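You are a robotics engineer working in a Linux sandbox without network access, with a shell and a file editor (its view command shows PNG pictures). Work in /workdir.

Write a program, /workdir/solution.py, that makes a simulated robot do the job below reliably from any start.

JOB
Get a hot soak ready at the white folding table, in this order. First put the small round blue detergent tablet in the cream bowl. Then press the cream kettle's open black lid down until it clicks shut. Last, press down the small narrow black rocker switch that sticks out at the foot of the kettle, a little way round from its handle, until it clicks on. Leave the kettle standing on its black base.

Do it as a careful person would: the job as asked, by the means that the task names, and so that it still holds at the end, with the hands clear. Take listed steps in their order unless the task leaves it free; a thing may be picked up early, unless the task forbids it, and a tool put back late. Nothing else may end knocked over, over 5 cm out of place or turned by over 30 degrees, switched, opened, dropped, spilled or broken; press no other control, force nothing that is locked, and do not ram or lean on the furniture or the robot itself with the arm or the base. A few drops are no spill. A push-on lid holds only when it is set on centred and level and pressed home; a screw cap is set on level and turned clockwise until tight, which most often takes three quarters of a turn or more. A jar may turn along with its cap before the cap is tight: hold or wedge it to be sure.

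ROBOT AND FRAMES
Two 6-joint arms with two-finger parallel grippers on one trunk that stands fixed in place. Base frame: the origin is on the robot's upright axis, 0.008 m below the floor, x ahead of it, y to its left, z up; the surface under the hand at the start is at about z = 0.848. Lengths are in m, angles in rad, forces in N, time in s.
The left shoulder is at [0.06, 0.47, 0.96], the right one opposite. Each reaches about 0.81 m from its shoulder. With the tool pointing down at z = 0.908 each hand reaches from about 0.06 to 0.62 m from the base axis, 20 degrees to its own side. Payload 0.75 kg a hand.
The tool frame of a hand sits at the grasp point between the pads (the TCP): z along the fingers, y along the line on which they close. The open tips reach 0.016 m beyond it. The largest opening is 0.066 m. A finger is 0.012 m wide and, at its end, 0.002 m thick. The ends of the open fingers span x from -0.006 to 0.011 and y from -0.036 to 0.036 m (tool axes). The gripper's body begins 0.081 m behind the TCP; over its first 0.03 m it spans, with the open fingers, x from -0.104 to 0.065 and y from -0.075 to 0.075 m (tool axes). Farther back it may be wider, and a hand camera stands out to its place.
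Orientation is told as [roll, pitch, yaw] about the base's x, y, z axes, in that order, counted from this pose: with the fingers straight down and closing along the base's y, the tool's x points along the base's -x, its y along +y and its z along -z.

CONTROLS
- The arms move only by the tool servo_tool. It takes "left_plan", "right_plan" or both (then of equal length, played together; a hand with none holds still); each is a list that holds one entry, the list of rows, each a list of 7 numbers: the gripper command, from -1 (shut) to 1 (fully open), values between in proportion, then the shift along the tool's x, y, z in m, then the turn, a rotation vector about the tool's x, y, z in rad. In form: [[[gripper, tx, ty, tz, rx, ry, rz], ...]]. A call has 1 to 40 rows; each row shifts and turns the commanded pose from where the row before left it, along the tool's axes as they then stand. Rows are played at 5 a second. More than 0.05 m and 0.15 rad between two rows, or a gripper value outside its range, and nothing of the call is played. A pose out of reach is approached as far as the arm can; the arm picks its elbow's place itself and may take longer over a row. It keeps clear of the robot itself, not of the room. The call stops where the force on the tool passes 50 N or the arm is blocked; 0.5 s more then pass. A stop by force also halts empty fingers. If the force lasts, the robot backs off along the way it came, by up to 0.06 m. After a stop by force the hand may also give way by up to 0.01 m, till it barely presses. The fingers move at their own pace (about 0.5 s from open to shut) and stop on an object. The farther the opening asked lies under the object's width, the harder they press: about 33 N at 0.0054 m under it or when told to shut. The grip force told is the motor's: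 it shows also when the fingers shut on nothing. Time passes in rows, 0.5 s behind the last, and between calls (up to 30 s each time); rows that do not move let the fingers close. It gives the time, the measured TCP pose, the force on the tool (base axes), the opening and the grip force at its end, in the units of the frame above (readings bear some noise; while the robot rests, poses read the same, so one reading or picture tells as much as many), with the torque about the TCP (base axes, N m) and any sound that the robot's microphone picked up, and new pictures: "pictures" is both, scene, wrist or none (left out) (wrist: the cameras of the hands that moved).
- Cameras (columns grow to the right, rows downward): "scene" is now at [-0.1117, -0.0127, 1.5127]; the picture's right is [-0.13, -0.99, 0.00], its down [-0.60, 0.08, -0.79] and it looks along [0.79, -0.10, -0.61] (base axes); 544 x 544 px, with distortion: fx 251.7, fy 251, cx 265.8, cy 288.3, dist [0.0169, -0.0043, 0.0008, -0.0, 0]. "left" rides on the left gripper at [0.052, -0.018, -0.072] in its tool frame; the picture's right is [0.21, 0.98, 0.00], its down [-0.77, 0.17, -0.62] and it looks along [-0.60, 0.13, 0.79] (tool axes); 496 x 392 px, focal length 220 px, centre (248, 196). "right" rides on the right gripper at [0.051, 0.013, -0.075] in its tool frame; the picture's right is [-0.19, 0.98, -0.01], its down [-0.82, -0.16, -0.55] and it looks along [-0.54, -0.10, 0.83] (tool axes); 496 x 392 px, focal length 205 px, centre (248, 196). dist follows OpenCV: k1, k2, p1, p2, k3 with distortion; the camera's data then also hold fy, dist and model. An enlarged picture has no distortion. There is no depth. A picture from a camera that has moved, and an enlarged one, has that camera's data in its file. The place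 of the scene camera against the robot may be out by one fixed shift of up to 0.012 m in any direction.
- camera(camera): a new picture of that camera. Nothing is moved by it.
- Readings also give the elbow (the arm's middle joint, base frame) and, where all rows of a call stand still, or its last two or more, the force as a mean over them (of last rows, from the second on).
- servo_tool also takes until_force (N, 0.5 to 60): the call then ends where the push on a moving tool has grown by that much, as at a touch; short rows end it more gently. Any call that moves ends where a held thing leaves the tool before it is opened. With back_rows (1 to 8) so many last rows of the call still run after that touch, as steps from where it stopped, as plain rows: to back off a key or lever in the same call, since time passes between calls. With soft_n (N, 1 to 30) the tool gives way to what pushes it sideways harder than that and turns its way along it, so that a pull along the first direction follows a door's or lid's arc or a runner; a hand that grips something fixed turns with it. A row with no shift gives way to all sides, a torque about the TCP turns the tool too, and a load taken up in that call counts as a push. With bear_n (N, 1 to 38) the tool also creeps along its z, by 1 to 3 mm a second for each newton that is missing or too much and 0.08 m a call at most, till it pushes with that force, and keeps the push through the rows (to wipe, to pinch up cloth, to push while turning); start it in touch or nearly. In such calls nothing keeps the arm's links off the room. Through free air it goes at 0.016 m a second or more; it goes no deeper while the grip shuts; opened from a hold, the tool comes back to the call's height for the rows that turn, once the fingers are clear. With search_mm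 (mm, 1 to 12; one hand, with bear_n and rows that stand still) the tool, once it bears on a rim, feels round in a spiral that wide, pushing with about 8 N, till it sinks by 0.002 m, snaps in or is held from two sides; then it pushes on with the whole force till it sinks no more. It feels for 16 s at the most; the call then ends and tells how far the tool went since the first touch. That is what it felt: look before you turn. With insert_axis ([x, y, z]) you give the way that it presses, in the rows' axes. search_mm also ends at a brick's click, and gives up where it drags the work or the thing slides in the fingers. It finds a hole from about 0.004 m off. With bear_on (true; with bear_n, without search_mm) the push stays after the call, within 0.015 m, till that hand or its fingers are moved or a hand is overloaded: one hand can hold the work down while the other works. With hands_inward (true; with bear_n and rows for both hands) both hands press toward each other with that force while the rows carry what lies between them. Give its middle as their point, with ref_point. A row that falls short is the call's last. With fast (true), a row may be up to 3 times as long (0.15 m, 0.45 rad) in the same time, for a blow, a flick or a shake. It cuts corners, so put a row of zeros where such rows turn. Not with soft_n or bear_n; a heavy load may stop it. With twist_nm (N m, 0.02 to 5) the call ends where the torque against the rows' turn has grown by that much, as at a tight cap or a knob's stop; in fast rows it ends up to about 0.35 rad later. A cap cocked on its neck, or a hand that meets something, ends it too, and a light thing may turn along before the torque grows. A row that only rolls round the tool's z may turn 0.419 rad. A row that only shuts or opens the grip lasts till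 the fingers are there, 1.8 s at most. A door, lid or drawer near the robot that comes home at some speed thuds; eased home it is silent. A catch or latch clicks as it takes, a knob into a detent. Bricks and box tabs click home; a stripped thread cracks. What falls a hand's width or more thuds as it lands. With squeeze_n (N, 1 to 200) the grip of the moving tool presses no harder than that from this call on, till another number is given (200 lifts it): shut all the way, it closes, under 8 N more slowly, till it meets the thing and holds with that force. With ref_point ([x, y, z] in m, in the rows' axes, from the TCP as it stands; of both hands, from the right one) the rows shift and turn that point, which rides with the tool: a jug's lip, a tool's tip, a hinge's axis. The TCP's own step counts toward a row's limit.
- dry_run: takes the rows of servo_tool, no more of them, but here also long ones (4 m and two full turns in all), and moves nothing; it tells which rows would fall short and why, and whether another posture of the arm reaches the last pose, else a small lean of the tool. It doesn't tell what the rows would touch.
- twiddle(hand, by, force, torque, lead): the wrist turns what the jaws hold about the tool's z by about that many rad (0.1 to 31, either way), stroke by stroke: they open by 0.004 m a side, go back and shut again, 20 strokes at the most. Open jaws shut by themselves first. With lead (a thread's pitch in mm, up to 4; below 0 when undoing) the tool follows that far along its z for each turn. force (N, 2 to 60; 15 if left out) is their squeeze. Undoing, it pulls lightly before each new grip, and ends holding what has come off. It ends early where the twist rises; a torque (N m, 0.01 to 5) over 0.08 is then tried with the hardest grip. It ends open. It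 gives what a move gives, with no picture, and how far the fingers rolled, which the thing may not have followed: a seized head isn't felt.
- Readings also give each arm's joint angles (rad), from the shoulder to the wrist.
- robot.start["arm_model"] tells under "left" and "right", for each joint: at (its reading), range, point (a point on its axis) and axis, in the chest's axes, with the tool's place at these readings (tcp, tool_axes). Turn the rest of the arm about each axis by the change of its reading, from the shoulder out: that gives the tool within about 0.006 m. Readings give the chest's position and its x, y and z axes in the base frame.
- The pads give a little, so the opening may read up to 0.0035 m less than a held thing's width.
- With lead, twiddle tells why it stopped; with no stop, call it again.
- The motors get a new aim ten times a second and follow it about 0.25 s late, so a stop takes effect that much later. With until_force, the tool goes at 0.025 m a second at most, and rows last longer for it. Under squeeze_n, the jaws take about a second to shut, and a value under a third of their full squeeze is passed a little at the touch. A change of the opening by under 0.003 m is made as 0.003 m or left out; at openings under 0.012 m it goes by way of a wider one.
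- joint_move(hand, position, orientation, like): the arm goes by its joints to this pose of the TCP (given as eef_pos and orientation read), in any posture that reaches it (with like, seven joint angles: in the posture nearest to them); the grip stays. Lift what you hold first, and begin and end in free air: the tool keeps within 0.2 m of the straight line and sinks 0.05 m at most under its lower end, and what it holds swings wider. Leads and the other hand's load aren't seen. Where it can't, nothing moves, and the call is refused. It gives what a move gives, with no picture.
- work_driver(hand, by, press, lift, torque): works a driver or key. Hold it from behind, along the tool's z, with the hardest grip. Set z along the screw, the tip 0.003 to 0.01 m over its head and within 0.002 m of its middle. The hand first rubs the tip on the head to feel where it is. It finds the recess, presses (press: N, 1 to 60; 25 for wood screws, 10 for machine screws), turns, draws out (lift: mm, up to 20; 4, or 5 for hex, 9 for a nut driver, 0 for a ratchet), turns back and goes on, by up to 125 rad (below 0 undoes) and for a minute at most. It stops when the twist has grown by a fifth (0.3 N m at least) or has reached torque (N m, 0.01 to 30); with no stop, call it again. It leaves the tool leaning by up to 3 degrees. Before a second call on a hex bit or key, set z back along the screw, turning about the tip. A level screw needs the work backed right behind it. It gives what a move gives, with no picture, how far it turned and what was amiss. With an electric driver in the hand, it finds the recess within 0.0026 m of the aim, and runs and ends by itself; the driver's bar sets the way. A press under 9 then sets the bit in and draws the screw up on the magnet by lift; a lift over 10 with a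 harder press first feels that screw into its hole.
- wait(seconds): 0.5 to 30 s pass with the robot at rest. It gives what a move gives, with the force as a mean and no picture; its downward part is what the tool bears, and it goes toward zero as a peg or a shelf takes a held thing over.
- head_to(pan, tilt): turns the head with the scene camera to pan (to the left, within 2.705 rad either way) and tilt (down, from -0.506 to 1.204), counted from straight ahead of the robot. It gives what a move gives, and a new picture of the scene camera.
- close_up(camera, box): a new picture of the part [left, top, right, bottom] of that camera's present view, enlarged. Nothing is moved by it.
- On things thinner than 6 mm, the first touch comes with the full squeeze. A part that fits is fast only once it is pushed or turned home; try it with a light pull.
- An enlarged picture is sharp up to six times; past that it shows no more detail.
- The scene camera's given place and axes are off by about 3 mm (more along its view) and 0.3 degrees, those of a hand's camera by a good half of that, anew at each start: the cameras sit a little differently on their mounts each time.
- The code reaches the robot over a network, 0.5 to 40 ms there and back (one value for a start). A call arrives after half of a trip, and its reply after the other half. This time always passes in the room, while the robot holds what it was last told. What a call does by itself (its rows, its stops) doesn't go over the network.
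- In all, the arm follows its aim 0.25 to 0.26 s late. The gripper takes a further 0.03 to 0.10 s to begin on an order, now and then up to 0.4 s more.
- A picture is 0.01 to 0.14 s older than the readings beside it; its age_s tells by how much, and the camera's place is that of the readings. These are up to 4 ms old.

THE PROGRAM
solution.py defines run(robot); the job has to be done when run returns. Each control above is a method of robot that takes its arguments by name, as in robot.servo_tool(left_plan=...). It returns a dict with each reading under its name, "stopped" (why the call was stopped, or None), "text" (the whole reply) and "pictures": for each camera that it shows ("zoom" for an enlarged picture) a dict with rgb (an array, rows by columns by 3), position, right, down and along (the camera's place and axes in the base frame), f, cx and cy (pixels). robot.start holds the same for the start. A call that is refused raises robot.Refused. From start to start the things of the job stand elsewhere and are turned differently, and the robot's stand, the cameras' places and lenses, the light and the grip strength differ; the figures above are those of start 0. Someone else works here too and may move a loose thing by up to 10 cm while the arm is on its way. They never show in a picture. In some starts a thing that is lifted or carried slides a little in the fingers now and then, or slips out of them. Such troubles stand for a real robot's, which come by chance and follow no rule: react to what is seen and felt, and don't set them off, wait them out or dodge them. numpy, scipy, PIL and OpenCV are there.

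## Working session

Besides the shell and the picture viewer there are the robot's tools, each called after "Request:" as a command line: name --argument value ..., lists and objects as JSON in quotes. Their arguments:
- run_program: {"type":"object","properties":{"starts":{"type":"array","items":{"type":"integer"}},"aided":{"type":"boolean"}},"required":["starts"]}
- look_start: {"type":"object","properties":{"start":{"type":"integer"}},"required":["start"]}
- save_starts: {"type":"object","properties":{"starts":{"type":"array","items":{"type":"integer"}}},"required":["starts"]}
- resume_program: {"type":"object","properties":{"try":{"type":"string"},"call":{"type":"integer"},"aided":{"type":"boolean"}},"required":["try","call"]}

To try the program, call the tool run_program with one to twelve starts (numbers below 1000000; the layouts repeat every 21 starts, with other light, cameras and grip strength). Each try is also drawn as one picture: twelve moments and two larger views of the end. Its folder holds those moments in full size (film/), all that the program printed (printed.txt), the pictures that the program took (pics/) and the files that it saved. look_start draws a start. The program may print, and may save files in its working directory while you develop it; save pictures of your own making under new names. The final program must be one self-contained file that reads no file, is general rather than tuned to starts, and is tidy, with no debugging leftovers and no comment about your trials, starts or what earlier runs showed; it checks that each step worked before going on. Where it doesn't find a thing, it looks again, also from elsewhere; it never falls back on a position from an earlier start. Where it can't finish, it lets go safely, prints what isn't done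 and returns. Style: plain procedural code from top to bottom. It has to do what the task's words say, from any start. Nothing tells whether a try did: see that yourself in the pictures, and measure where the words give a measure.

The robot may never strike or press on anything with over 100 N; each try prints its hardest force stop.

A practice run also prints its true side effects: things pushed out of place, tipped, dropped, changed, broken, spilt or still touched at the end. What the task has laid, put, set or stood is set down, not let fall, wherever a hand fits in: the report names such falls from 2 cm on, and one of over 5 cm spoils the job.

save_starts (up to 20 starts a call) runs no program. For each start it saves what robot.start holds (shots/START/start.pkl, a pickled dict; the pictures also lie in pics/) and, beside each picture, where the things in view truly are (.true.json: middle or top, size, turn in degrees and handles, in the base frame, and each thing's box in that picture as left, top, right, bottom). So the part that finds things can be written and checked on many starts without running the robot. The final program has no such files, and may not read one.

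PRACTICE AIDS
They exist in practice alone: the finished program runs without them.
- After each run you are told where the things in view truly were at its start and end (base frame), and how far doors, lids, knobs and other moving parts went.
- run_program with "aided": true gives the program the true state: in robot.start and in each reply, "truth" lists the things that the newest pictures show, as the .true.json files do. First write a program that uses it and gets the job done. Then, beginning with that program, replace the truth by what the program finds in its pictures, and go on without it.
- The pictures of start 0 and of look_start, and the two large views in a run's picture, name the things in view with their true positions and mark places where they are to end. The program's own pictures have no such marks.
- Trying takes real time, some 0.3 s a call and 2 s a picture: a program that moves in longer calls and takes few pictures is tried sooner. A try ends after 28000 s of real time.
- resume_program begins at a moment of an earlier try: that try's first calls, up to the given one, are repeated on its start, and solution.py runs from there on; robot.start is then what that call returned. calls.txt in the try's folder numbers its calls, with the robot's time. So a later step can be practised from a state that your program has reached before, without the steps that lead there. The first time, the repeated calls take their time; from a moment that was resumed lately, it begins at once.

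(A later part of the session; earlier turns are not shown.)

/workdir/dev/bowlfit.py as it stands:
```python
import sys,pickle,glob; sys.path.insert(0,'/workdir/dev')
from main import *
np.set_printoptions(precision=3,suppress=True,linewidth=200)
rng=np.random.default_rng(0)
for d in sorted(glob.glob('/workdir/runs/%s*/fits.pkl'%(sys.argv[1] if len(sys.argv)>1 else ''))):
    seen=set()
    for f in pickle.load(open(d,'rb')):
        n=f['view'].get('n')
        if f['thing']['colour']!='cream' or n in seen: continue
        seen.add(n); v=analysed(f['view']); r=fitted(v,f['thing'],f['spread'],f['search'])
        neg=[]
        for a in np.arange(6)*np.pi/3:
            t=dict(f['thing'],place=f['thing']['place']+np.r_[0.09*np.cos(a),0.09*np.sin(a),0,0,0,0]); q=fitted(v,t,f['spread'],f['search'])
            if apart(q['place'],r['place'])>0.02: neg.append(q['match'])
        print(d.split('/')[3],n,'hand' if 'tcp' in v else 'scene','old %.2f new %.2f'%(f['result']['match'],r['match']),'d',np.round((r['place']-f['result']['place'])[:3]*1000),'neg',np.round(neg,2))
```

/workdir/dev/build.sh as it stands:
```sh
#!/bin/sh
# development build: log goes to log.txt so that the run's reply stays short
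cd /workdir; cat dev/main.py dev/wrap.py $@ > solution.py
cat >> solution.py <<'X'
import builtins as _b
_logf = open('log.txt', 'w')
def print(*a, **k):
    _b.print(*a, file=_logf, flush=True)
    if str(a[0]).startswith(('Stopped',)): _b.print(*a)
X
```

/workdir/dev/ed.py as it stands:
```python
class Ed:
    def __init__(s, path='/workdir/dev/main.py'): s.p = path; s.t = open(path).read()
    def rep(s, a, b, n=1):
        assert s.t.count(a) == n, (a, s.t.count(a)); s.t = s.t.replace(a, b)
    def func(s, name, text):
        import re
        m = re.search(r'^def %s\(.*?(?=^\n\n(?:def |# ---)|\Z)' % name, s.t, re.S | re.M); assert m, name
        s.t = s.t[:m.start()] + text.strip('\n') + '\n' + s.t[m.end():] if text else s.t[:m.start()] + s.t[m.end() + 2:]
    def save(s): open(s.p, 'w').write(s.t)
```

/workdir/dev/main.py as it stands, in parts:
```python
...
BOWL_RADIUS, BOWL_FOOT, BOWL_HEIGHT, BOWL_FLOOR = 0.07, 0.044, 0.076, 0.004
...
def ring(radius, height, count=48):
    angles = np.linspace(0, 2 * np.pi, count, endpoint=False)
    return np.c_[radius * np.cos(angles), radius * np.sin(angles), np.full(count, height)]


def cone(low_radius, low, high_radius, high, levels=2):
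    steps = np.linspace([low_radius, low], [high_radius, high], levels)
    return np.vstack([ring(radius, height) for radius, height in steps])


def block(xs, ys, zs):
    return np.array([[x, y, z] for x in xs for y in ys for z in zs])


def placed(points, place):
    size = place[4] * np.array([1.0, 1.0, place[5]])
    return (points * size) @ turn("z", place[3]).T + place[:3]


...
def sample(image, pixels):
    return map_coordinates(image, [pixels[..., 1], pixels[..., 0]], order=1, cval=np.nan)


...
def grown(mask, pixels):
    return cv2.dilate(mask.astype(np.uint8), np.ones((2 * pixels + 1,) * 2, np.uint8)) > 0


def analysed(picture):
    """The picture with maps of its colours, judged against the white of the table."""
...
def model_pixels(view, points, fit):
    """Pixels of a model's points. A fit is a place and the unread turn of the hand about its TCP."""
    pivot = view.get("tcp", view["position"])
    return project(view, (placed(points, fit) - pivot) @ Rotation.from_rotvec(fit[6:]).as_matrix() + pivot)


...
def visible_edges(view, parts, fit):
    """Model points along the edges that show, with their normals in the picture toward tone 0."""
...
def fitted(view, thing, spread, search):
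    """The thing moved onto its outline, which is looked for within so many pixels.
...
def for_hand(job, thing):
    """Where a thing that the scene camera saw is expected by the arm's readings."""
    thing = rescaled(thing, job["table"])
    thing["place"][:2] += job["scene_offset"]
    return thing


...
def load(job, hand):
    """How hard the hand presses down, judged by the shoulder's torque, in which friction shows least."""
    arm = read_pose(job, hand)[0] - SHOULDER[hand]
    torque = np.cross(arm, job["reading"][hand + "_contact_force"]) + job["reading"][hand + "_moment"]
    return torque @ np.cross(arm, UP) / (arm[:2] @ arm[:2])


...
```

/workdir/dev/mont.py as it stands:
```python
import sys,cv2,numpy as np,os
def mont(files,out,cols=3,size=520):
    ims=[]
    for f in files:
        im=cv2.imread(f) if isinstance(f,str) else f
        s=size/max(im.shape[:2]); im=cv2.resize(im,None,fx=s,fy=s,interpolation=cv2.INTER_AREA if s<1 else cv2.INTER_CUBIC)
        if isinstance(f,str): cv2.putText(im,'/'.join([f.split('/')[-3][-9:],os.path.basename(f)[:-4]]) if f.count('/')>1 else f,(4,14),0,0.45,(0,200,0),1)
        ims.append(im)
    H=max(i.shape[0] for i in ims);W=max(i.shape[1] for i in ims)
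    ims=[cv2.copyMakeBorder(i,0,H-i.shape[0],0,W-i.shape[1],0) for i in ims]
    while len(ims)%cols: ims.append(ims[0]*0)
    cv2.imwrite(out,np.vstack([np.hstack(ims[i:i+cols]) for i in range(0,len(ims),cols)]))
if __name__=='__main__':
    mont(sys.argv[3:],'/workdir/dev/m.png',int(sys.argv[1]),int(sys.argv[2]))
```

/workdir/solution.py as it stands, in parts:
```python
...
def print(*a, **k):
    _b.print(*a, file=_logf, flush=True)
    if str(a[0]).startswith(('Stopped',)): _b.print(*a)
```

View /workdir/dev/m.png

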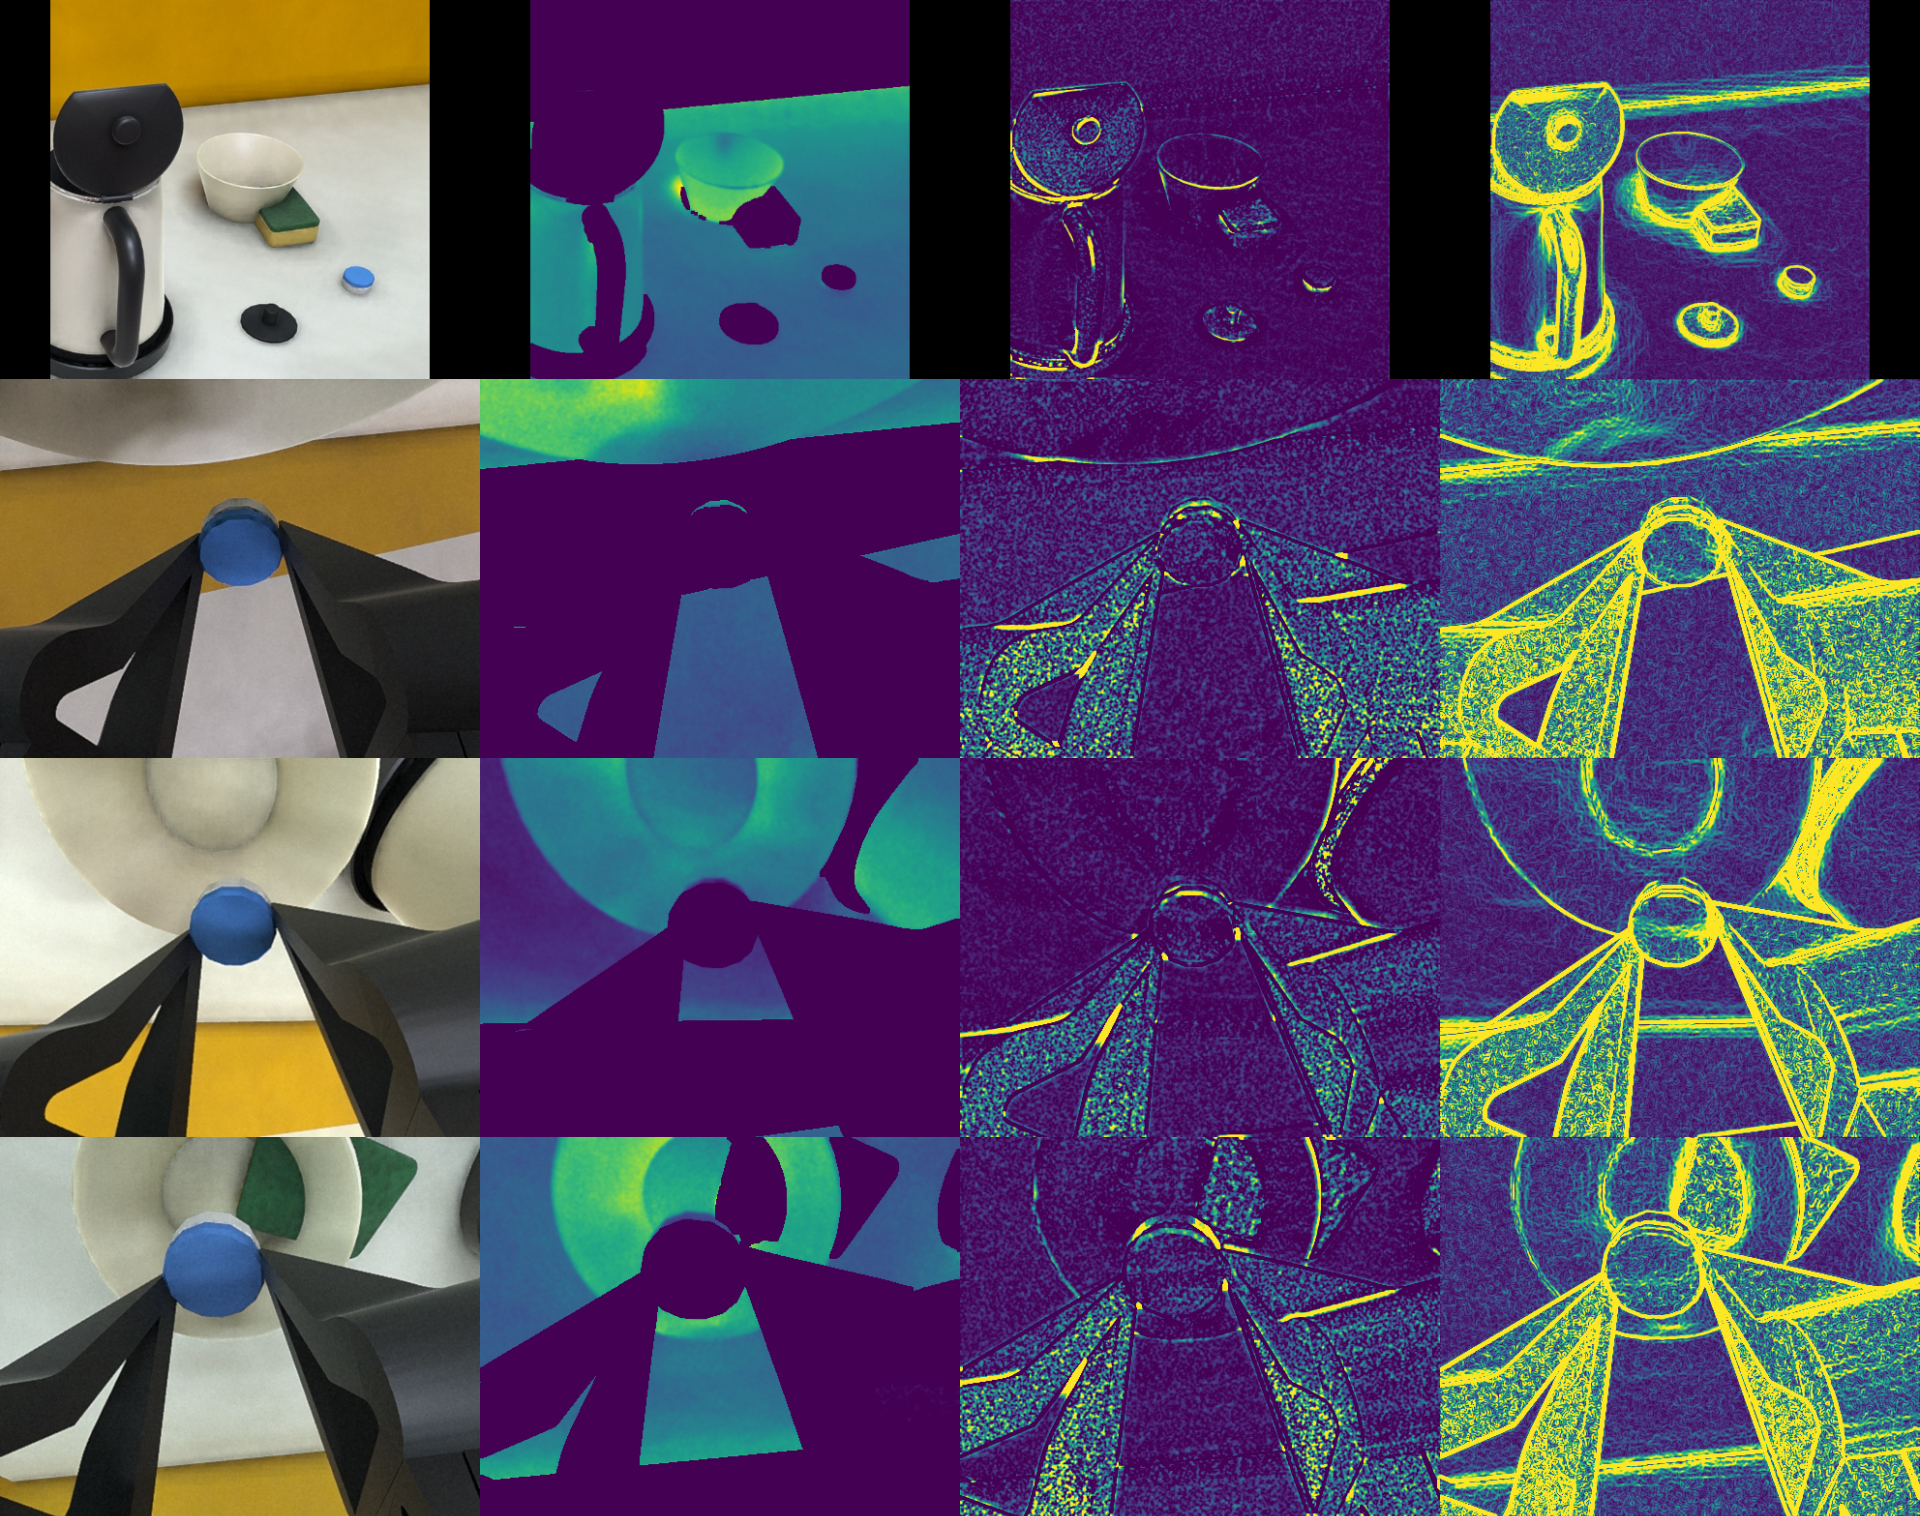

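```bash
cd /workdir && python3 - <<'E'
import sys; sys.path.insert(0,'dev')
from ed import Ed
e=Ed()
e.rep('''    return dict(thing, place=fit[:6], fit=fit, eye=view["position"], match=np.mean(found & (np.abs(gaps) < 2)))''',
'''    known = np.isfinite(sample(tones, pixels - 2 * normals) + sample(tones, pixels + 2 * normals))
    match = np.mean(found & (np.abs(gaps) < 2)) / max(np.mean(known | found), 0.6)
    return dict(thing, place=fit[:6], fit=fit, eye=view["position"], match=match)''')
e.rep("(0, 0), 0.8) / 0.08))","(0, 0), 0.8) / 0.06))")
e.save()
E
python3 dev/bowlfit.py | awk '{print}' | cut -c1-130
```

```text
007_start0 5 scene old 0.69 new 0.92 d [ 6. -2.  0.] neg [0.11 0.09 0.1  0.04 0.17]
007_start0 24 scene old 0.56 new 0.80 d [ 1. -0.  0.] neg [0.09 0.09 0.09 0.1  0.23]
007_start0 25 hand old 1.00 new 1.00 d [ 0.  0. -0.] neg [0.1  0.41 0.21 0.12 0.09 0.06]
008_start1 5 scene old 0.67 new 0.90 d [10. -3.  0.] neg [0.1  0.03 0.02 0.06 0.05 0.13]
008_start1 21 scene old 0.54 new 0.80 d [11. -3.  0.] neg [0.14 0.07 0.07 0.06 0.08 0.22]
008_start1 22 hand old 1.00 new 1.00 d [ 0. -0.  0.] neg [0.18 0.32 0.32 0.13 0.11 0.04]
008_start2 5 scene old 0.67 new 0.98 d [ 0. -0.  0.] neg [0.26 0.05 0.04 0.11]
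008_start2 24 scene old 0.56 new 0.94 d [ 0. -0.  0.] neg [0.17 0.06 0.07 0.04 0.06 0.18]
008_start2 25 hand old 1.00 new 1.00 d [0. 0. 0.] neg [0.   0.12 0.32 0.12 0.12 0.04]
008_start3 6 scene old 0.59 new 0.99 d [-0.  0.  0.] neg [0.08 0.06 0.09 0.09 0.03 0.14]
008_start3 31 scene old 0.44 new 0.76 d [-6.  3.  0.] neg [0.11 0.09 0.09 0.07 0.23]
008_start3 32 hand old 0.79 new 0.87 d [-1.  1. -1.] neg [0.09 0.16 0.14 0.17 0.38 0.09]
008_start4 5 scene old 0.68 new 0.97 d [ 6. -1.  0.] neg [0.04 0.01 0.02 0.14]
008_start4 26 scene old 0.59 new 0.89 d [ 3. -1.  0.] neg [0.2  0.07 0.08 0.16 0.12 0.2 ]
008_start4 27 hand old 0.88 new 0.97 d [-0. -0. -0.] neg [0.16 0.16 0.27 0.09 0.15 0.04]
008_start5 5 scene old 0.70 new 0.95 d [ 0. -0.  0.] neg [0.05 0.02 0.08 0.04 0.14]
008_start5 22 scene old 0.57 new 0.94 d [ 0. -0.  0.] neg [0.17 0.09 0.14 0.15 0.09 0.26]
008_start5 23 hand old 1.00 new 1.00 d [0. 0. 0.] neg [0.12 0.33 0.22 0.25 0.19 0.09]
008_start6 5 scene old 0.75 new 0.89 d [ 0. -0.  0.] neg [0.04 0.08 0.09 0.1 ]
008_start6 23 scene old 0.54 new 0.89 d [-0. -0.  0.] neg [0.02 0.08 0.09 0.08 0.13]
008_start6 24 hand old 0.58 new 0.93 d [-0.  0.  0.] neg [0.45 0.52 0.47 0.16 0.29 0.34]
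008_start6 37 scene old 0.82 new 0.92 d [0. 0. 0.] neg [0.08 0.09 0.07 0.04]
009_start3 6 scene old 0.60 new 0.98 d [-1.  0.  0.] neg [0.05 0.09 0.08 0.03 0.15]
009_start3 23 scene old 0.46 new 0.74 d [-3.  1.  0.] neg [0.25 0.11 0.13 0.07 0.07 0.16]
009_start3 24 hand old 0.81 new 0.95 d [ 1. -2.  0.] neg [0.11 0.25 0.13 0.17 0.47 0.1 ]
009_start5 5 scene old 0.70 new 0.95 d [ 0. -0.  0.] neg [0.05 0.02 0.08 0.04 0.14]
009_start5 22 scene old 0.62 new 0.97 d [-0. -0.  0.] neg [0.23 0.05 0.1  0.1  0.08 0.27]
009_start5 23 hand old 1.00 new 1.00 d [0. 0. 0.] neg [0.31 0.36 0.25 0.2  0.15 0.12]
009_start7 5 scene old 0.78 new 1.00 d [0. 0. 0.] neg [0.05 0.03 0.04 0.02 0.38]
009_start7 22 scene old 0.70 new 0.98 d [0. 0. 0.] neg [0.1  0.09 0.05 0.09 0.14]
009_start7 23 hand old 0.73 new 0.96 d [-1.  1. -0.] neg [0.25 0.21 0.31 0.12 0.11 0.14]
009_start8 5 scene old 0.75 new 0.95 d [ 0. -0.  0.] neg [0.03 0.09 0.12 0.05 0.14]
009_start8 24 scene old 0.59 new 0.78 d [ 7. -4.  0.] neg [0.21 0.07 0.08 0.14 0.09 0.27]
009_start8 25 hand old 1.00 new 1.00 d [-0.  0. -0.] neg [0.08 0.11 0.13 0.12 0.11 0.11]
010_start3 6 scene old 0.59 new 0.99 d [-0.  0.  0.] neg [0.08 0.04 0.09 0.09 0.03 0.14]
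010_start3 23 scene old 0.47 new 0.78 d [-1.  0.  0.] neg [0.17 0.09 0.09 0.09 0.07 0.21]
010_start3 24 hand old 0.72 new 0.99 d [ 0. -0. -0.] neg [0.04 0.07 0.1  0.18 0.2  0.11]
010_start4 5 scene old 0.69 new 0.98 d [ 5. -1.  0.] neg [0.03 0.04 0.04 0.13]
010_start4 26 scene old 0.58 new 0.89 d [ 2. -0.  0.] neg [0.21 0.06 0.07 0.15 0.08 0.21]
010_start4 27 hand old 0.87 new 0.97 d [-0.  0. -0.] neg [0.25 0.17 0.34 0.15 0.18 0.1 ]
010_start5 5 scene old 0.70 new 0.97 d [ 0. -0.  0.] neg [0.05 0.02 0.08 0.04 0.15]
010_start5 23 scene old 0.59 new 0.95 d [-0.  0.  0.] neg [0.16 0.09 0.08 0.13 0.08 0.26]
010_start5 24 hand old 1.00 new 1.00 d [0. 0. 0.] neg [0.23 0.35 0.27 0.17 0.11 0.1 ]
010_start6 5 scene old 0.78 new 0.93 d [-0. -0.  0.] neg [0.04 0.08 0.09 0.02 0.15]
010_start6 24 scene old 0.54 new 0.90 d [-0. -0.  0.] neg [0.03 0.08 0.04 0.15 0.17]
010_start6 25 hand old 0.46 new 0.80 d [ 3. -0. -0.] neg [0.26 0.45 0.46 0.   0.34 0.32]
010_start6 47 scene old 0.74 new 0.87 d [-0.  0.  0.] neg [0.06 0.08 0.05 0.1  0.12]
011_start15 5 scene old 0.76 new 1.00 d [ 0. -0.  0.] neg [0.07 0.02 0.08 0.09]
011_start16 5 scene old 0.36 new 0.58 d [ 0. -0.  0.] neg [0.08 0.16 0.16 0.11]
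011_start16 8 scene old 0.29 new 0.45 d [-4.  2.  0.] neg [0.12 0.06 0.18 0.15 0.06]
011_start16 11 scene old 0.38 new 0.61 d [0. 0. 0.] neg [0.08 0.15 0.1  0.08]
011_start16 14 scene old 0.40 new 0.61 d [-0.  0.  0.] neg [0.07 0.18 0.17 0.06]
011_start6 5 scene old 0.74 new 0.91 d [ 0. -0.  0.] neg [0.04 0.02 0.08 0.11 0.15]
```

```bash
cd /workdir && grep -h "cream" runs/0{07,08,09,10}*/log.txt | cut -c1-170 | head -50; python3 - <<'E'
import sys,pickle,glob; sys.path.insert(0,'/workdir/dev')
from main import *
from showfits import draw
from mont import mont
np.set_printoptions(precision=3,suppress=True,linewidth=200)
ims=[]
for d,n in (('008_start1',5),('007_start0',5),('008_start4',5),('009_start8',24)):
    f=[f for f in pickle.load(open(f'/workdir/runs/{d}/fits.pkl','rb')) if f['view']['n']==n and f['thing']['colour']=='cream'][0]
    v=analysed(f['view']); r=fitted(v,f['thing'],f['spread'],f['search']); print(f['result']['place'],r['place'])
    for q in (f['result'],r):
        im=v['rgb'][:,:,::-1].copy(); im=cv2.resize(im[172:372,172:372],None,fx=3,fy=3,interpolation=cv2.INTER_CUBIC)
        p,_=visible_edges(v,q['parts'],q['fit'])
        for u in model_pixels(v,p,q['fit']): cv2.circle(im,tuple(np.round((u+.5-172)*3*8).astype(int)),10,(0,0,255),-1,cv2.LINE_AA,3)
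        ims.append(im)
mont(ims,'/workdir/dev/m.png',4,450)
E
```

```text
5 find_bowl cream: [ 0.5298 -0.2969  0.84    0.      1.0238  1.007 ] turn [0. 0. 0.] match 0.69 lid 0.0 edge None ERR [12. -9. -8.] size [0.14, 0.14, 0.076]
24 find_bowl cream: [ 0.5296 -0.2965  0.8472  0.      1.021   0.9207] turn [0. 0. 0.] match 0.56 lid 0.0 edge None ERR [12. -9. -1.] size [0.14, 0.14, 0.076]
25 sight cream: [ 0.517  -0.291   0.8412  0.0004  1.0128  1.007 ] turn [-4.4 -1.7 -0.5] match 1.00 lid 0.0 edge None ERR [-1. -3. -7.] size [0.14, 0.14, 0.076]
5 find_bowl cream: [ 0.5058 -0.1958  0.84    0.      0.9938  1.0375] turn [0. 0. 0.] match 0.67 lid 0.0 edge None ERR [ 5. -1. -4.] size [0.138, 0.138, 0.073]
21 find_bowl cream: [ 0.5017 -0.1942  0.844   0.      0.9844  1.049 ] turn [0. 0. 0.] match 0.54 lid 0.0 edge None ERR [1. 1. 0.] size [0.138, 0.138, 0.073]
22 sight cream: [ 0.5035 -0.1937  0.8377 -0.0002  0.9877  1.0375] turn [-3.2 -0.7  0.2] match 1.00 lid 0.0 edge None ERR [ 2.  1. -6.] size [0.138, 0.138, 0.073]
5 find_bowl cream: [ 0.5211 -0.3016  0.84    0.      1.0173  1.0091] turn [0. 0. 0.] match 0.67 lid 0.0 edge None ERR [10. -9. -4.] size [0.14, 0.14, 0.076]
24 find_bowl cream: [ 0.5163 -0.2992  0.8455  0.      1.0081  1.007 ] turn [0. 0. 0.] match 0.56 lid 0.0 edge None ERR [ 5. -6.  1.] size [0.14, 0.14, 0.076]
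25 sight cream: [ 0.5138 -0.2912  0.8375  0.0004  1.009   1.0091] turn [-0.   1.1 -0.5] match 1.00 lid 0.0 edge None ERR [ 3.  2. -7.] size [0.14, 0.14, 0.076]
6 find_bowl cream: [ 0.5499 -0.286   0.84    0.      0.9883  1.0178] turn [0. 0. 0.] match 0.59 lid 0.0 edge None ERR [-4.  5.  6.] size [0.14, 0.14, 0.074]
31 find_bowl cream: [ 0.5472 -0.2846  0.8417  0.      0.9837  1.0335] turn [0. 0. 0.] match 0.44 lid 0.0 edge None ERR [-7.  6.  8.] size [0.14, 0.14, 0.074]
32 sight cream: [ 0.5536 -0.2979  0.8345 -0.0001  0.9857  1.0178] turn [-1.9 -1.1  0.1] match 0.79 lid 0.0 edge None ERR [-0. -7.  1.] size [0.14, 0.14, 0.074]
5 find_bowl cream: [ 0.5883 -0.1763  0.84    0.      1.0065  0.9697] turn [0. 0. 0.] match 0.68 lid 0.0 edge None 
26 find_bowl cream: [ 0.5745 -0.173   0.8512  0.      0.987   0.9954] turn [0. 0. 0.] match 0.59 lid 0.0 edge None ERR [-3. -1.  6.] size [0.138, 0.138, 0.073]
27 sight cream: [ 0.5786 -0.1739  0.8446 -0.0002  0.9896  0.9697] turn [0.3 0.4 0.3] match 0.88 lid 0.0 edge None ERR [ 2. -2. -0.] size [0.138, 0.138, 0.073]
5 find_bowl cream: [ 0.4883 -0.2582  0.84    0.      1.0009  0.9976] turn [0. 0. 0.] match 0.70 lid 0.0 edge None ERR [0. 7. 9.] size [0.14, 0.14, 0.076]
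22 find_bowl cream: [ 0.4944 -0.2605  0.8331  0.      1.0092  1.0088] turn [0. 0. 0.] match 0.57 lid 0.0 edge None ERR [6. 4. 2.] size [0.14, 0.14, 0.076]
23 sight cream: [ 0.4886 -0.2671  0.8285  0.0003  1.0113  0.9976] turn [-0.1  0.1 -0.4] match 1.00 lid 0.0 edge None ERR [ 1. -2. -3.] size [0.14, 0.14, 0.076]
5 find_bowl cream: [ 0.7627 -0.1558  0.84    0.      1.0101  1.0039] turn [0. 0. 0.] match 0.75 lid 0.0 edge None 
23 find_bowl cream: [ 0.7616 -0.1553  0.8416  0.      1.0091  0.9955] turn [0. 0. 0.] match 0.54 lid 0.0 edge None ERR [19.  4.  1.] size [0.14, 0.14, 0.076]
24 sight cream: [ 0.7468 -0.1507  0.8357 -0.      1.0077  1.0039] turn [ 1.7 -1.   0. ] match 0.58 lid 0.0 edge None ERR [ 4.  8. -5.] size [0.14, 0.14, 0.076]
37 find_bowl cream: [ 0.7495 -0.1654  0.8416  0.      1.0088  1.0011] turn [0. 0. 0.] match 0.82 lid 0.0 edge None 
6 find_bowl cream: [ 0.5503 -0.2861  0.84    0.      0.9875  1.0135] turn [0. 0. 0.] match 0.60 ERR [-4.  5.  6.] size [0.14, 0.14, 0.074]
23 find_bowl cream: [ 0.5492 -0.2854  0.841   0.      0.9873  1.0159] turn [0. 0. 0.] match 0.46 ERR [-5.  6.  7.] size [0.14, 0.14, 0.074]
24 sight cream: [ 0.554  -0.294   0.8355  0.0002  0.986   1.0135] turn [-0.2 -1.7 -0.2] match 0.81 ERR [ 0. -3.  2.] size [0.14, 0.14, 0.074]
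5 find_bowl cream: [ 0.4883 -0.2582  0.84    0.      1.0011  0.9975] turn [0. 0. 0.] match 0.70 ERR [0. 7. 9.] size [0.14, 0.14, 0.076]
22 find_bowl cream: [ 0.4949 -0.2607  0.833   0.      1.0093  1.003 ] turn [0. 0. 0.] match 0.62 ERR [7. 4. 2.] size [0.14, 0.14, 0.076]
23 sight cream: [ 0.4886 -0.2674  0.8283  0.0005  1.0115  0.9975] turn [-0.2  0.  -0.7] match 1.00 ERR [ 1. -2. -3.] size [0.14, 0.14, 0.076]
5 find_bowl cream: [ 0.6135 -0.2053  0.84    0.      1.0054  1.0008] turn [0. 0. 0.] match 0.78 
22 find_bowl cream: [ 0.617  -0.206   0.8368  0.      1.0078  1.0063] turn [0. 0. 0.] match 0.70 ERR [10. -4.  3.] size [0.14, 0.14, 0.076]
23 sight cream: [ 0.6098 -0.2024  0.8329 -0.0003  1.0102  1.0008] turn [1.4 0.5 0.5] match 0.73 ERR [ 3. -0. -1.] size [0.14, 0.14, 0.076]
5 find_bowl cream: [ 0.5264 -0.3349  0.84    0.      1.0216  0.9972] turn [0. 0. 0.] match 0.75 ERR [ 8. -6. -6.] size [0.14, 0.14, 0.076]
24 find_bowl cream: [ 0.5191 -0.3309  0.8476  0.      1.0066  1.0037] turn [0. 0. 0.] match 0.59 ERR [ 1. -2.  2.] size [0.14, 0.14, 0.076]
25 sight cream: [ 0.5211 -0.3306  0.843   0.0008  1.0099  0.9972] turn [-1.5 -0.  -1.2] match 1.00 ERR [ 3. -2. -3.] size [0.14, 0.14, 0.076]
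6 find_bowl cream: [ 0.5499 -0.286   0.84    0.      0.9883  1.0176] turn [0. 0. 0.] match 0.59 ERR [-4.  5.  6.] size [0.14, 0.14, 0.074]
23 find_bowl cream: [ 0.5486 -0.2853  0.8413  0.      0.9823  1.0286] turn [0. 0. 0.] match 0.47 ERR [-5.  6.  7.] size [0.14, 0.14, 0.074]
24 sight cream: [ 0.5551 -0.2962  0.8335 -0.0001  0.9863  1.0176] turn [-0.8 -1.8  0.1] match 0.99 ERR [ 1. -5. -1.] size [0.14, 0.14, 0.074]
5 find_bowl cream: [ 0.589  -0.1764  0.84    0.      1.0079  0.96  ] turn [0. 0. 0.] match 0.69 
26 find_bowl cream: [ 0.5761 -0.1734  0.851   0.      0.9891  0.9776] turn [0. 0. 0.] match 0.58 ERR [-1. -1.  6.] size [0.138, 0.138, 0.073]
27 sight cream: [ 0.5779 -0.1738  0.8447 -0.0003  0.9914  0.96  ] turn [0.2 0.7 0.5] match 0.87 ERR [ 1. -2. -0.] size [0.138, 0.138, 0.073]
5 find_bowl cream: [ 0.4883 -0.2582  0.84    0.      1.001   0.9973] turn [0. 0. 0.] match 0.70 ERR [0. 7. 9.] size [0.14, 0.14, 0.076]
23 find_bowl cream: [ 0.4946 -0.2606  0.8333  0.      1.0096  1.0032] turn [0. 0. 0.] match 0.59 ERR [7. 4. 2.] size [0.14, 0.14, 0.076]
24 sight cream: [ 0.4884 -0.2675  0.8285  0.0002  1.0111  0.9973] turn [-0.2  0.1 -0.3] match 1.00 ERR [ 0. -3. -2.] size [0.14, 0.14, 0.076]
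5 find_bowl cream: [ 0.7629 -0.1558  0.84    0.      1.0102  1.0025] turn [0. 0. 0.] match 0.78 
24 find_bowl cream: [ 0.7606 -0.1551  0.8418  0.      1.0066  1.0075] turn [0. 0. 0.] match 0.54 ERR [18.  4.  1.] size [0.14, 0.14, 0.076]
47 find_bowl cream: [ 0.7614 -0.1452  0.8418  0.      1.0086  0.999 ] turn [0. 0. 0.] match 0.74 
[ 0.506 -0.196  0.84   0.     0.994  1.038] [ 0.516 -0.199  0.84   0.     1.009  0.901]
[ 0.53  -0.297  0.84   0.     1.024  1.007] [ 0.535 -0.299  0.84   0.     1.032  0.934]
[ 0.588 -0.176  0.84   0.     1.007  0.97 ] [ 0.594 -0.178  0.84   0.     1.016  0.896]
[ 0.519 -0.331  0.848  0.     1.007  1.004] [ 0.527 -0.335  0.848  0.     1.017  0.906]
```

View /workdir/dev/m.png

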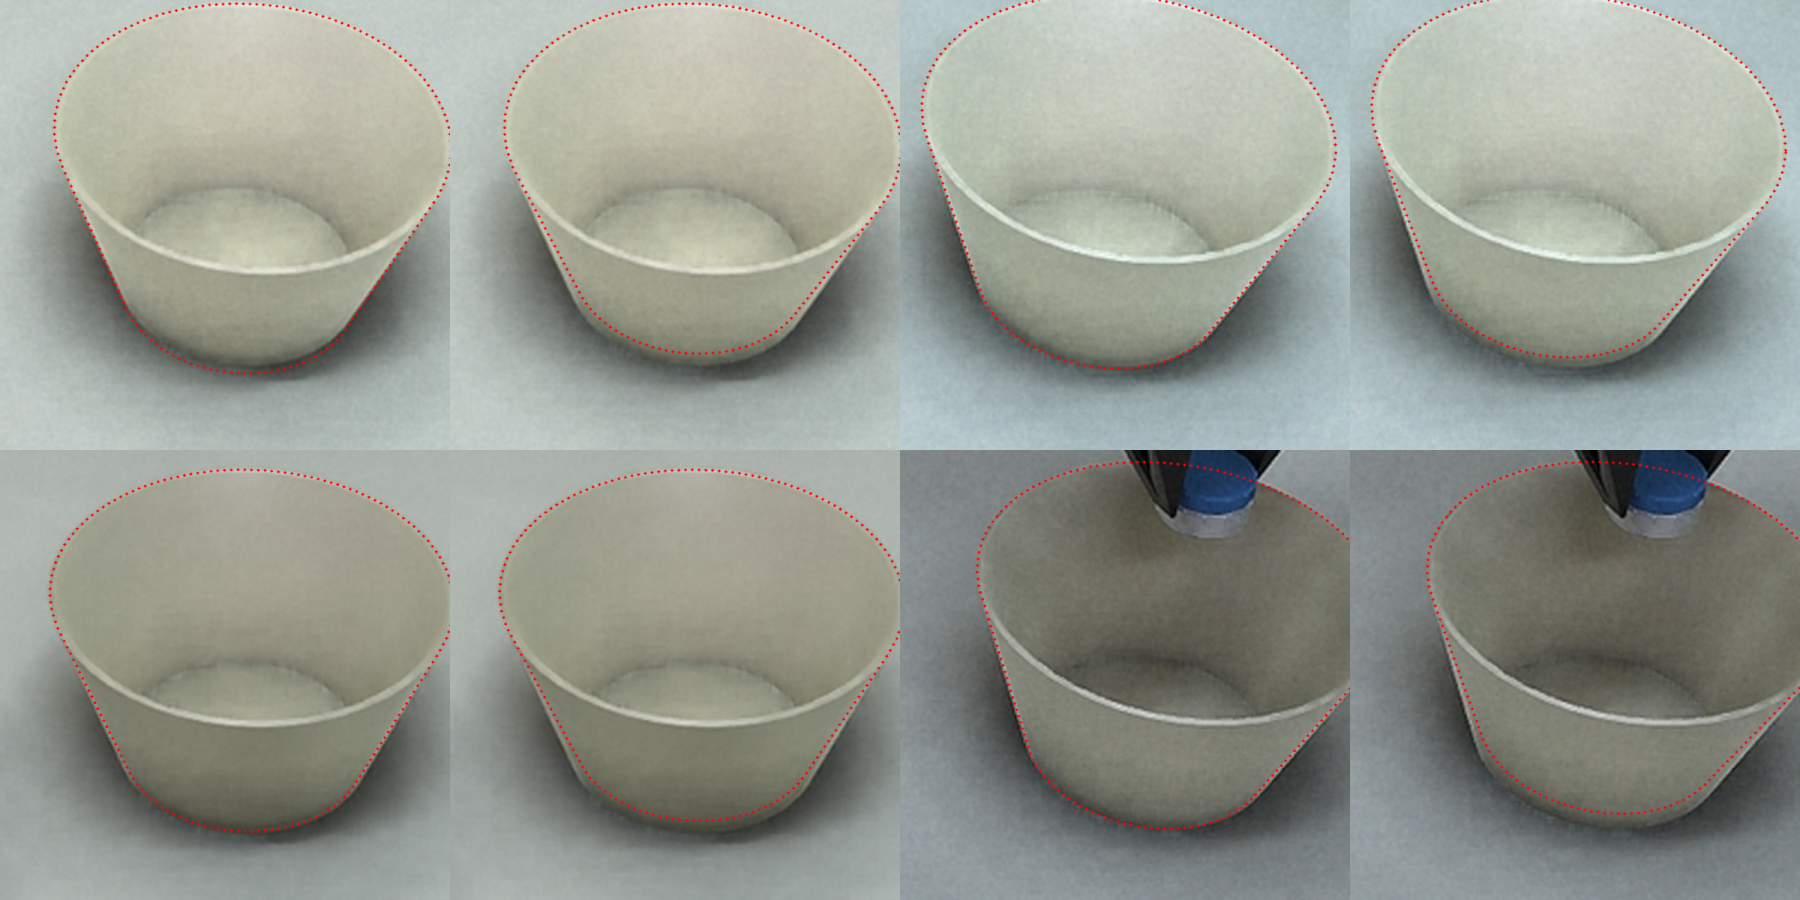

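```bash
cd /workdir && cat > dev/bowlfit2.py <<'E'
import sys,pickle,glob; sys.path.insert(0,'/workdir/dev')
import main
from main import *
from multiprocessing import Pool
np.set_printoptions(precision=2,suppress=True,linewidth=250)
F=[]
for d in sorted(glob.glob('/workdir/runs/*/fits.pkl')):
    seen=set()
    for f in pickle.load(open(d,'rb')):
        n=f['view'].get('n')
        if f['thing']['colour']!='cream' or n in seen: continue
        seen.add(n); F.append((d.split('/')[3],f))
def an(picture,lo,gain,g):
    v=analysed(picture)
    rgb = cv2.GaussianBlur(picture["rgb"].astype(np.float32), (0, 0), 0.8) + 6
    paleness = rgb.min(2)
    rgb /= np.median(rgb[paleness >= np.percentile(paleness, 80)], axis=0)
    red, green, blue = np.log(rgb).transpose(2, 0, 1)
    yellow = (red + green) / 2 - blue
    pale = (v['light'] > lo) & (np.abs(yellow - 0.1) < 0.3) & (np.abs(red - green) < 0.2)
    v['cream']=np.where(grown(~pale, g), np.nan, cv2.GaussianBlur(yellow, (0, 0), 0.8) / gain)
    return v
def one(a):
    R=[fitted(an(f['view'],*a),f['thing'],f['spread'],f['search']) for d,f in F if 'tcp' not in f['view']]
    H=[fitted(an(f['view'],*a),f['thing'],f['spread'],f['search']) for d,f in F if 'tcp' in f['view']]
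    s=np.array([r['place'][5] for r in R]); m=np.array([r['match'] for r in R])
    return f"{a} stretch rms {np.sqrt(np.mean((s-1)**2)):.3f} range {s.min():.2f} {s.max():.2f} match low {np.sort(m)[:7]} med {np.median(m):.2f} hand low {np.sort([r['match'] for r in H])[:4]}"
with Pool(4) as p:
    for r in p.map(one,[(lo,gain,2) for lo in (0.45,0.33,0.25,0.15) for gain in (0.08,0.06)]): print(r)
E
nproc; python3 dev/bowlfit2.py
```

```text
2
(0.45, 0.08, 2) stretch rms 0.025 range 0.92 1.05 match low [0.39 0.55 0.56 0.59 0.74 0.76 0.78] med 0.95 hand low [0.76 0.9  0.93 0.97]
(0.45, 0.06, 2) stretch rms 0.051 range 0.89 1.12 match low [0.45 0.58 0.61 0.61 0.74 0.76 0.78] med 0.92 hand low [0.8  0.87 0.93 0.95]
(0.33, 0.08, 2) stretch rms 0.020 range 0.95 1.01 match low [0.56 0.56 0.59 0.59 0.9  0.92 0.92] med 0.96 hand low [0.76 0.9  0.93 0.96]
(0.33, 0.06, 2) stretch rms 0.021 range 0.94 1.01 match low [0.6  0.6  0.61 0.61 0.9  0.91 0.92] med 0.96 hand low [0.8  0.87 0.93 0.97]
(0.25, 0.08, 2) stretch rms 0.020 range 0.95 1.01 match low [0.55 0.57 0.59 0.59 0.9  0.91 0.93] med 0.96 hand low [0.76 0.9  0.93 0.97]
(0.25, 0.06, 2) stretch rms 0.021 range 0.94 1.01 match low [0.6  0.6  0.61 0.62 0.9  0.91 0.93] med 0.96 hand low [0.8  0.87 0.93 0.97]
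(0.15, 0.08, 2) stretch rms 0.025 range 0.89 1.01 match low [0.21 0.52 0.55 0.59 0.59 0.84 0.88] med 0.95 hand low [0.66 0.76 0.9  0.93]
(0.15, 0.06, 2) stretch rms 0.021 range 0.94 1.01 match low [0.23 0.6  0.6  0.61 0.61 0.87 0.88] med 0.96 hand low [0.67 0.8  0.87 0.93]
```

```bash
cd /workdir && python3 - <<'E'
import sys; sys.path.insert(0,'dev')
from ed import Ed
e=Ed()
e.func('analysed','''
def analysed(picture):
    """The picture with maps of its colours, judged against the white of the table."""
    rgb = cv2.GaussianBlur(picture["rgb"].astype(np.float32), (0, 0), 0.8) + 6
    paleness = rgb.min(2)
    rgb /= np.median(rgb[paleness >= np.percentile(paleness, 80)], axis=0)
    red, green, blue = np.log(rgb).transpose(2, 0, 1)
    light = rgb.max(2)
    yellow = (red + green) / 2 - blue
    plain = (np.abs(yellow - 0.1) < 0.3) & (np.abs(red - green) < 0.2)
    blueness = np.minimum(blue - red, 3 * (blue - green))
    cream = cv2.GaussianBlur(yellow, (0, 0), 0.8) / 0.07
    return dict(picture, light=light, pale=plain & (light > 0.45),
                black=np.clip((0.6 - light) / 0.33, 0, 1),
                blue=np.clip((blueness - 0.15) / 0.45, 0, 1) * np.clip((light - 0.3) / 0.1, 0, 1),
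                cream=np.where(grown(~plain | (light < 0.3), 2), np.nan, cream))
''')
e.func('obstacles','''
def obstacles(job, without="tablet"):
    """A search tree of points on everything that the hand has to keep off."""
    handle = block((-0.09, -0.115, -0.138), (-0.01, 0.01), np.arange(0.04, 0.21, 0.02))
    shapes = dict(kettle=np.vstack([cone(0.091, 0.02, 0.064, 0.22, 12), handle]),
                  bowl=cone(BOWL_FOOT, 0, BOWL_RADIUS, BOWL_HEIGHT, 12), tablet=ring(0, 0, 1))
    points = [job["clutter"] + np.r_[job["scene_offset"], 0], np.zeros((1, 3))]
    for name, shape in shapes.items():
        if name in job and name != without:
            shape = np.vstack([shape] + [corners for corners, _ in job[name]["parts"]])
            points.append(placed(shape, for_hand(job, job[name])["place"]))
    return cKDTree(np.vstack(points))
''')
e.rep('with_bowl=False','without="bowl"',2)
e.save()
E
python3 dev/coarse.py 0 39 | cut -c1-150; sh dev/build.sh
```

```text
0 radial kettle [ 3. -4.] (np.float64(0.78), np.float64(0.1)) bowl [ 0.5  -0.29] R 0.475 tab [ 3. -8.] 0.8
1 radial kettle [10.  6.] (np.float64(0.79), np.float64(-0.1)) bowl [ 0.49 -0.2 ] R 0.508 tab [ 3. -2.] 0.8
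2 radial kettle [12. -6.] (np.float64(0.81), np.float64(-0.4)) bowl [ 0.5 -0.3] R 0.472 tab [  4. -10.] 0.8
3 radial kettle [15. -6.] (np.float64(0.74), np.float64(0.5)) bowl [ 0.55 -0.31] R 0.515 tab [ 6. -1.] 0.8
4 radial kettle [-5.  1.] (np.float64(0.82), np.float64(0.1)) bowl [ 0.58 -0.18] R 0.595 tab [ 4. -7.] 0.7
5 radial kettle [14.  2.] (np.float64(0.84), np.float64(-0.1)) bowl [ 0.48 -0.26] R 0.47 tab [8. 2.] 0.7
6 radial kettle [17. -2.] (np.float64(0.8), np.float64(0.4)) bowl [ 0.74 -0.15] R 0.752 tab [15. -2.] 0.7
7 radial kettle [ 8. -2.] (np.float64(0.82), np.float64(0.1)) bowl [ 0.6  -0.21] R 0.599 tab [10. -9.] 0.7
8 radial kettle [-5. 10.] (np.float64(0.77), np.float64(-0.2)) bowl [ 0.5  -0.33] R 0.462 tab [ 4. -4.] 0.7
9 radial kettle [9. 1.] (np.float64(0.76), np.float64(-0.3)) bowl [ 0.6  -0.23] R 0.591 tab [ 9. -9.] 0.8
10 radial kettle [13. -5.] (np.float64(0.81), np.float64(-0.0)) bowl [ 0.5  -0.26] R 0.488 tab [ 12. -10.] 0.7
12 radial kettle [ 9. -5.] (np.float64(0.82), np.float64(-0.0)) bowl [ 0.58 -0.22] R 0.577 tab [ 1. -3.] 0.8
13 radial kettle [12. -9.] (np.float64(0.82), np.float64(0.2)) bowl [ 0.52 -0.3 ] R 0.49 tab [ 5. -3.] 0.7
14 radial kettle [12. 11.] (np.float64(0.69), np.float64(-0.0)) bowl [ 0.49 -0.08] R 0.581 tab [5. 6.] 0.8
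15 radial kettle [-4. -2.] (np.float64(0.79), np.float64(0.3)) bowl [ 0.63 -0.12] R 0.669 tab [ 3. -5.] 0.7
16 radial kettle [29. -4.] (np.float64(0.74), np.float64(0.7)) bowl [ 0.77 -0.41] R 0.713 tab [13. -4.] 0.7
17 radial kettle [21. 10.] (np.float64(0.82), np.float64(0.1)) bowl [ 0.59 -0.27] R 0.566 tab [ 4. -4.] 0.7
18 radial kettle [-1.  2.] (np.float64(0.78), np.float64(0.3)) bowl [ 0.49 -0.34] R 0.449 tab [-3.  0.] 0.7
19 radial kettle [-17.   1.] (np.float64(0.83), np.float64(0.2)) bowl [ 0.59 -0.26] R 0.57 tab [-0. -6.] 0.7
20 radial kettle [9. 7.] (np.float64(0.78), np.float64(-0.4)) bowl [ 0.55 -0.25] R 0.537 tab [ 1. -8.] 0.7
21 radial kettle [3. 6.] (np.float64(0.78), np.float64(0.2)) bowl [ 0.5  -0.28] R 0.479 tab [ 8. -2.] 0.7
22 radial kettle [20.  6.] (np.float64(0.78), np.float64(-0.2)) bowl [ 0.48 -0.19] R 0.505 tab [1. 3.] 0.7
23 radial kettle [12.  4.] (np.float64(0.78), np.float64(-0.0)) bowl [ 0.5  -0.28] R 0.479 tab [10. -4.] 0.7
24 radial kettle [15. 14.] (np.float64(0.84), np.float64(0.4)) bowl [ 0.53 -0.28] R 0.507 tab [4. 0.] 0.7
25 radial kettle [15.  1.] (np.float64(0.8), np.float64(0.3)) bowl [ 0.58 -0.17] R 0.6 tab [15.  1.] 0.7
26 radial kettle [14. -8.] (np.float64(0.79), np.float64(-0.1)) bowl [ 0.45 -0.25] R 0.448 tab [-1. -3.] 0.7
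27 radial kettle [ 7. -2.] (np.float64(0.79), np.float64(0.4)) bowl [ 0.72 -0.15] R 0.733 tab [5. 1.] 0.7
28 radial kettle [ 8. -2.] (np.float64(0.77), np.float64(-0.2)) bowl [ 0.59 -0.2 ] R 0.595 tab [ 3. -2.] 0.7
29 radial kettle [-5. -0.] (np.float64(0.75), np.float64(-0.1)) bowl [ 0.5  -0.33] R 0.462 tab [ 7. -9.] 0.7
30 radial kettle [-1. -9.] (np.float64(0.77), np.float64(-0.5)) bowl [ 0.59 -0.22] R 0.586 tab [  4. -12.] 0.7
31 radial kettle [3. 5.] (np.float64(0.83), np.float64(0.3)) bowl [ 0.49 -0.25] R 0.483 tab [ 1. -3.] 0.7
32 radial kettle [ 4. -3.] (np.float64(0.76), np.float64(-0.2)) bowl [ 0.57 -0.24] R 0.559 tab [ 8. -7.] 0.7
33 radial kettle [ 9. -5.] (np.float64(0.81), np.float64(0.2)) bowl [ 0.59 -0.22] R 0.586 tab [ 8. -6.] 0.7
34 radial kettle [2. 1.] (np.float64(0.78), np.float64(0.1)) bowl [ 0.52 -0.29] R 0.494 tab [ 3. -2.] 0.7
35 radial kettle [12.  1.] (np.float64(0.76), np.float64(-0.1)) bowl [ 0.48 -0.09] R 0.566 tab [ 3. -1.] 0.7
36 radial kettle [6. 8.] (np.float64(0.67), np.float64(0.5)) bowl [ 0.62 -0.1 ] R 0.671 tab [-3.  2.] 0.7
37 radial kettle [ 9. -4.] (np.float64(0.76), np.float64(0.6)) bowl [ 0.77 -0.44] R 0.711 tab [  3. -11.] 0.7
38 radial kettle [21. -0.] (np.float64(0.82), np.float64(0.2)) bowl [ 0.6  -0.27] R 0.576 tab [ 5. -5.] 0.7
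39 radial kettle [19. -8.] (np.float64(0.75), np.float64(-0.2)) bowl [ 0.5  -0.36] R 0.454 tab [  5. -16.] 0.7
```

Request:
run_program --starts '[6,16,15]' --aided true

```text
start 6: the program ran to its end; ended at 208 s after 213 calls; force stops 0; side effects: none; picture: runs/012_start6/film.png
truly, at the start (base frame, m): detergent tablet middle [0.428, -0.336, 0.85], turned -40.0 degrees; kettle lid middle [0.5, 0.078, 1.119], turned to 81.8 degrees (shut 0.0, open 82.0); kettle switch middle [0.49, 0.176, 0.88], turned to 0.0 degrees (shut 0.0, open 14.0)
truly, at the end (base frame, m): kettle lid middle [0.551, 0.082, 1.06], turned to -0.0 degrees (shut 0.0, open 82.0); kettle switch middle [0.492, 0.175, 0.87], turned to 14.0 degrees (shut 0.0, open 14.0)
truly, parts that move: kettle lid turns from 0 (shut) to 82 (open) degrees: 81.8 at the start, -0 to 81.8 on the way, -0 at the end; kettle switch turns from 0 (shut) to 14 (open) degrees: 0 at the start, 0 to 14 on the way, 14 at the end

start 16: the program ran to its end; ended at 82 s after 93 calls; force stops 0; side effects: starch bowl was pushed out of place; picture: runs/012_start16/film.png
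truly, at the start (base frame, m): detergent tablet middle [0.605, -0.516, 0.851], turned -4.0 degrees; kettle lid middle [0.528, -0.188, 1.117], turned to 81.8 degrees (shut 0.0, open 82.0); kettle switch middle [0.522, -0.091, 0.881], turned to 0.0 degrees (shut 0.0, open 14.0); flat basin stopper middle [0.555, -0.387, 0.856], turned 92.0 degrees; kettle middle [0.55, -0.187, 0.958], turned -178.0 degrees
truly, at the end (base frame, m): kettle lid middle [0.528, -0.188, 1.117], turned to 81.8 degrees (shut 0.0, open 82.0); kettle switch middle [0.522, -0.091, 0.881], turned to 0.0 degrees (shut 0.0, open 14.0); flat basin stopper middle [0.562, -0.389, 0.863], turned 101.0 degrees; sponge middle [0.601, -0.348, 0.861]; kettle middle [0.55, -0.187, 0.958], turned -178.0 degrees
truly, parts that move: kettle lid turns from 0 (shut) to 82 (open) degrees: 81.8 at the start, 81.8 to 81.8 on the way, 81.8 at the end; kettle switch turns from 0 (shut) to 14 (open) degrees: 0 at the start, 0 to 0 on the way, 0 at the end
Stopped: the bowl is nowhere to be seen. Not done: put the tablet in the bowl; shut the kettle's lid; switch the kettle on

start 15: the program ran to its end; ended at 160 s after 165 calls; force stops 0; side effects: none; picture: runs/012_start15/film.png
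truly, at the start (base frame, m): detergent tablet middle [0.494, -0.194, 0.856], turned -114.0 degrees; kettle lid middle [0.548, 0.106, 1.137], turned to 81.7 degrees (shut 0.0, open 82.0); kettle switch middle [0.535, 0.208, 0.888], turned to 0.0 degrees (shut 0.0, open 14.0)
truly, at the end (base frame, m): kettle lid middle [0.601, 0.111, 1.076], turned to -0.0 degrees (shut 0.0, open 82.0); kettle switch middle [0.536, 0.207, 0.878], turned to 14.0 degrees (shut 0.0, open 14.0)
truly, parts that move: kettle lid turns from 0 (shut) to 82 (open) degrees: 81.7 at the start, -0 to 81.7 on the way, -0 at the end; kettle switch turns from 0 (shut) to 14 (open) degrees: 0 at the start, 0 to 14 on the way, 14 at the end
```

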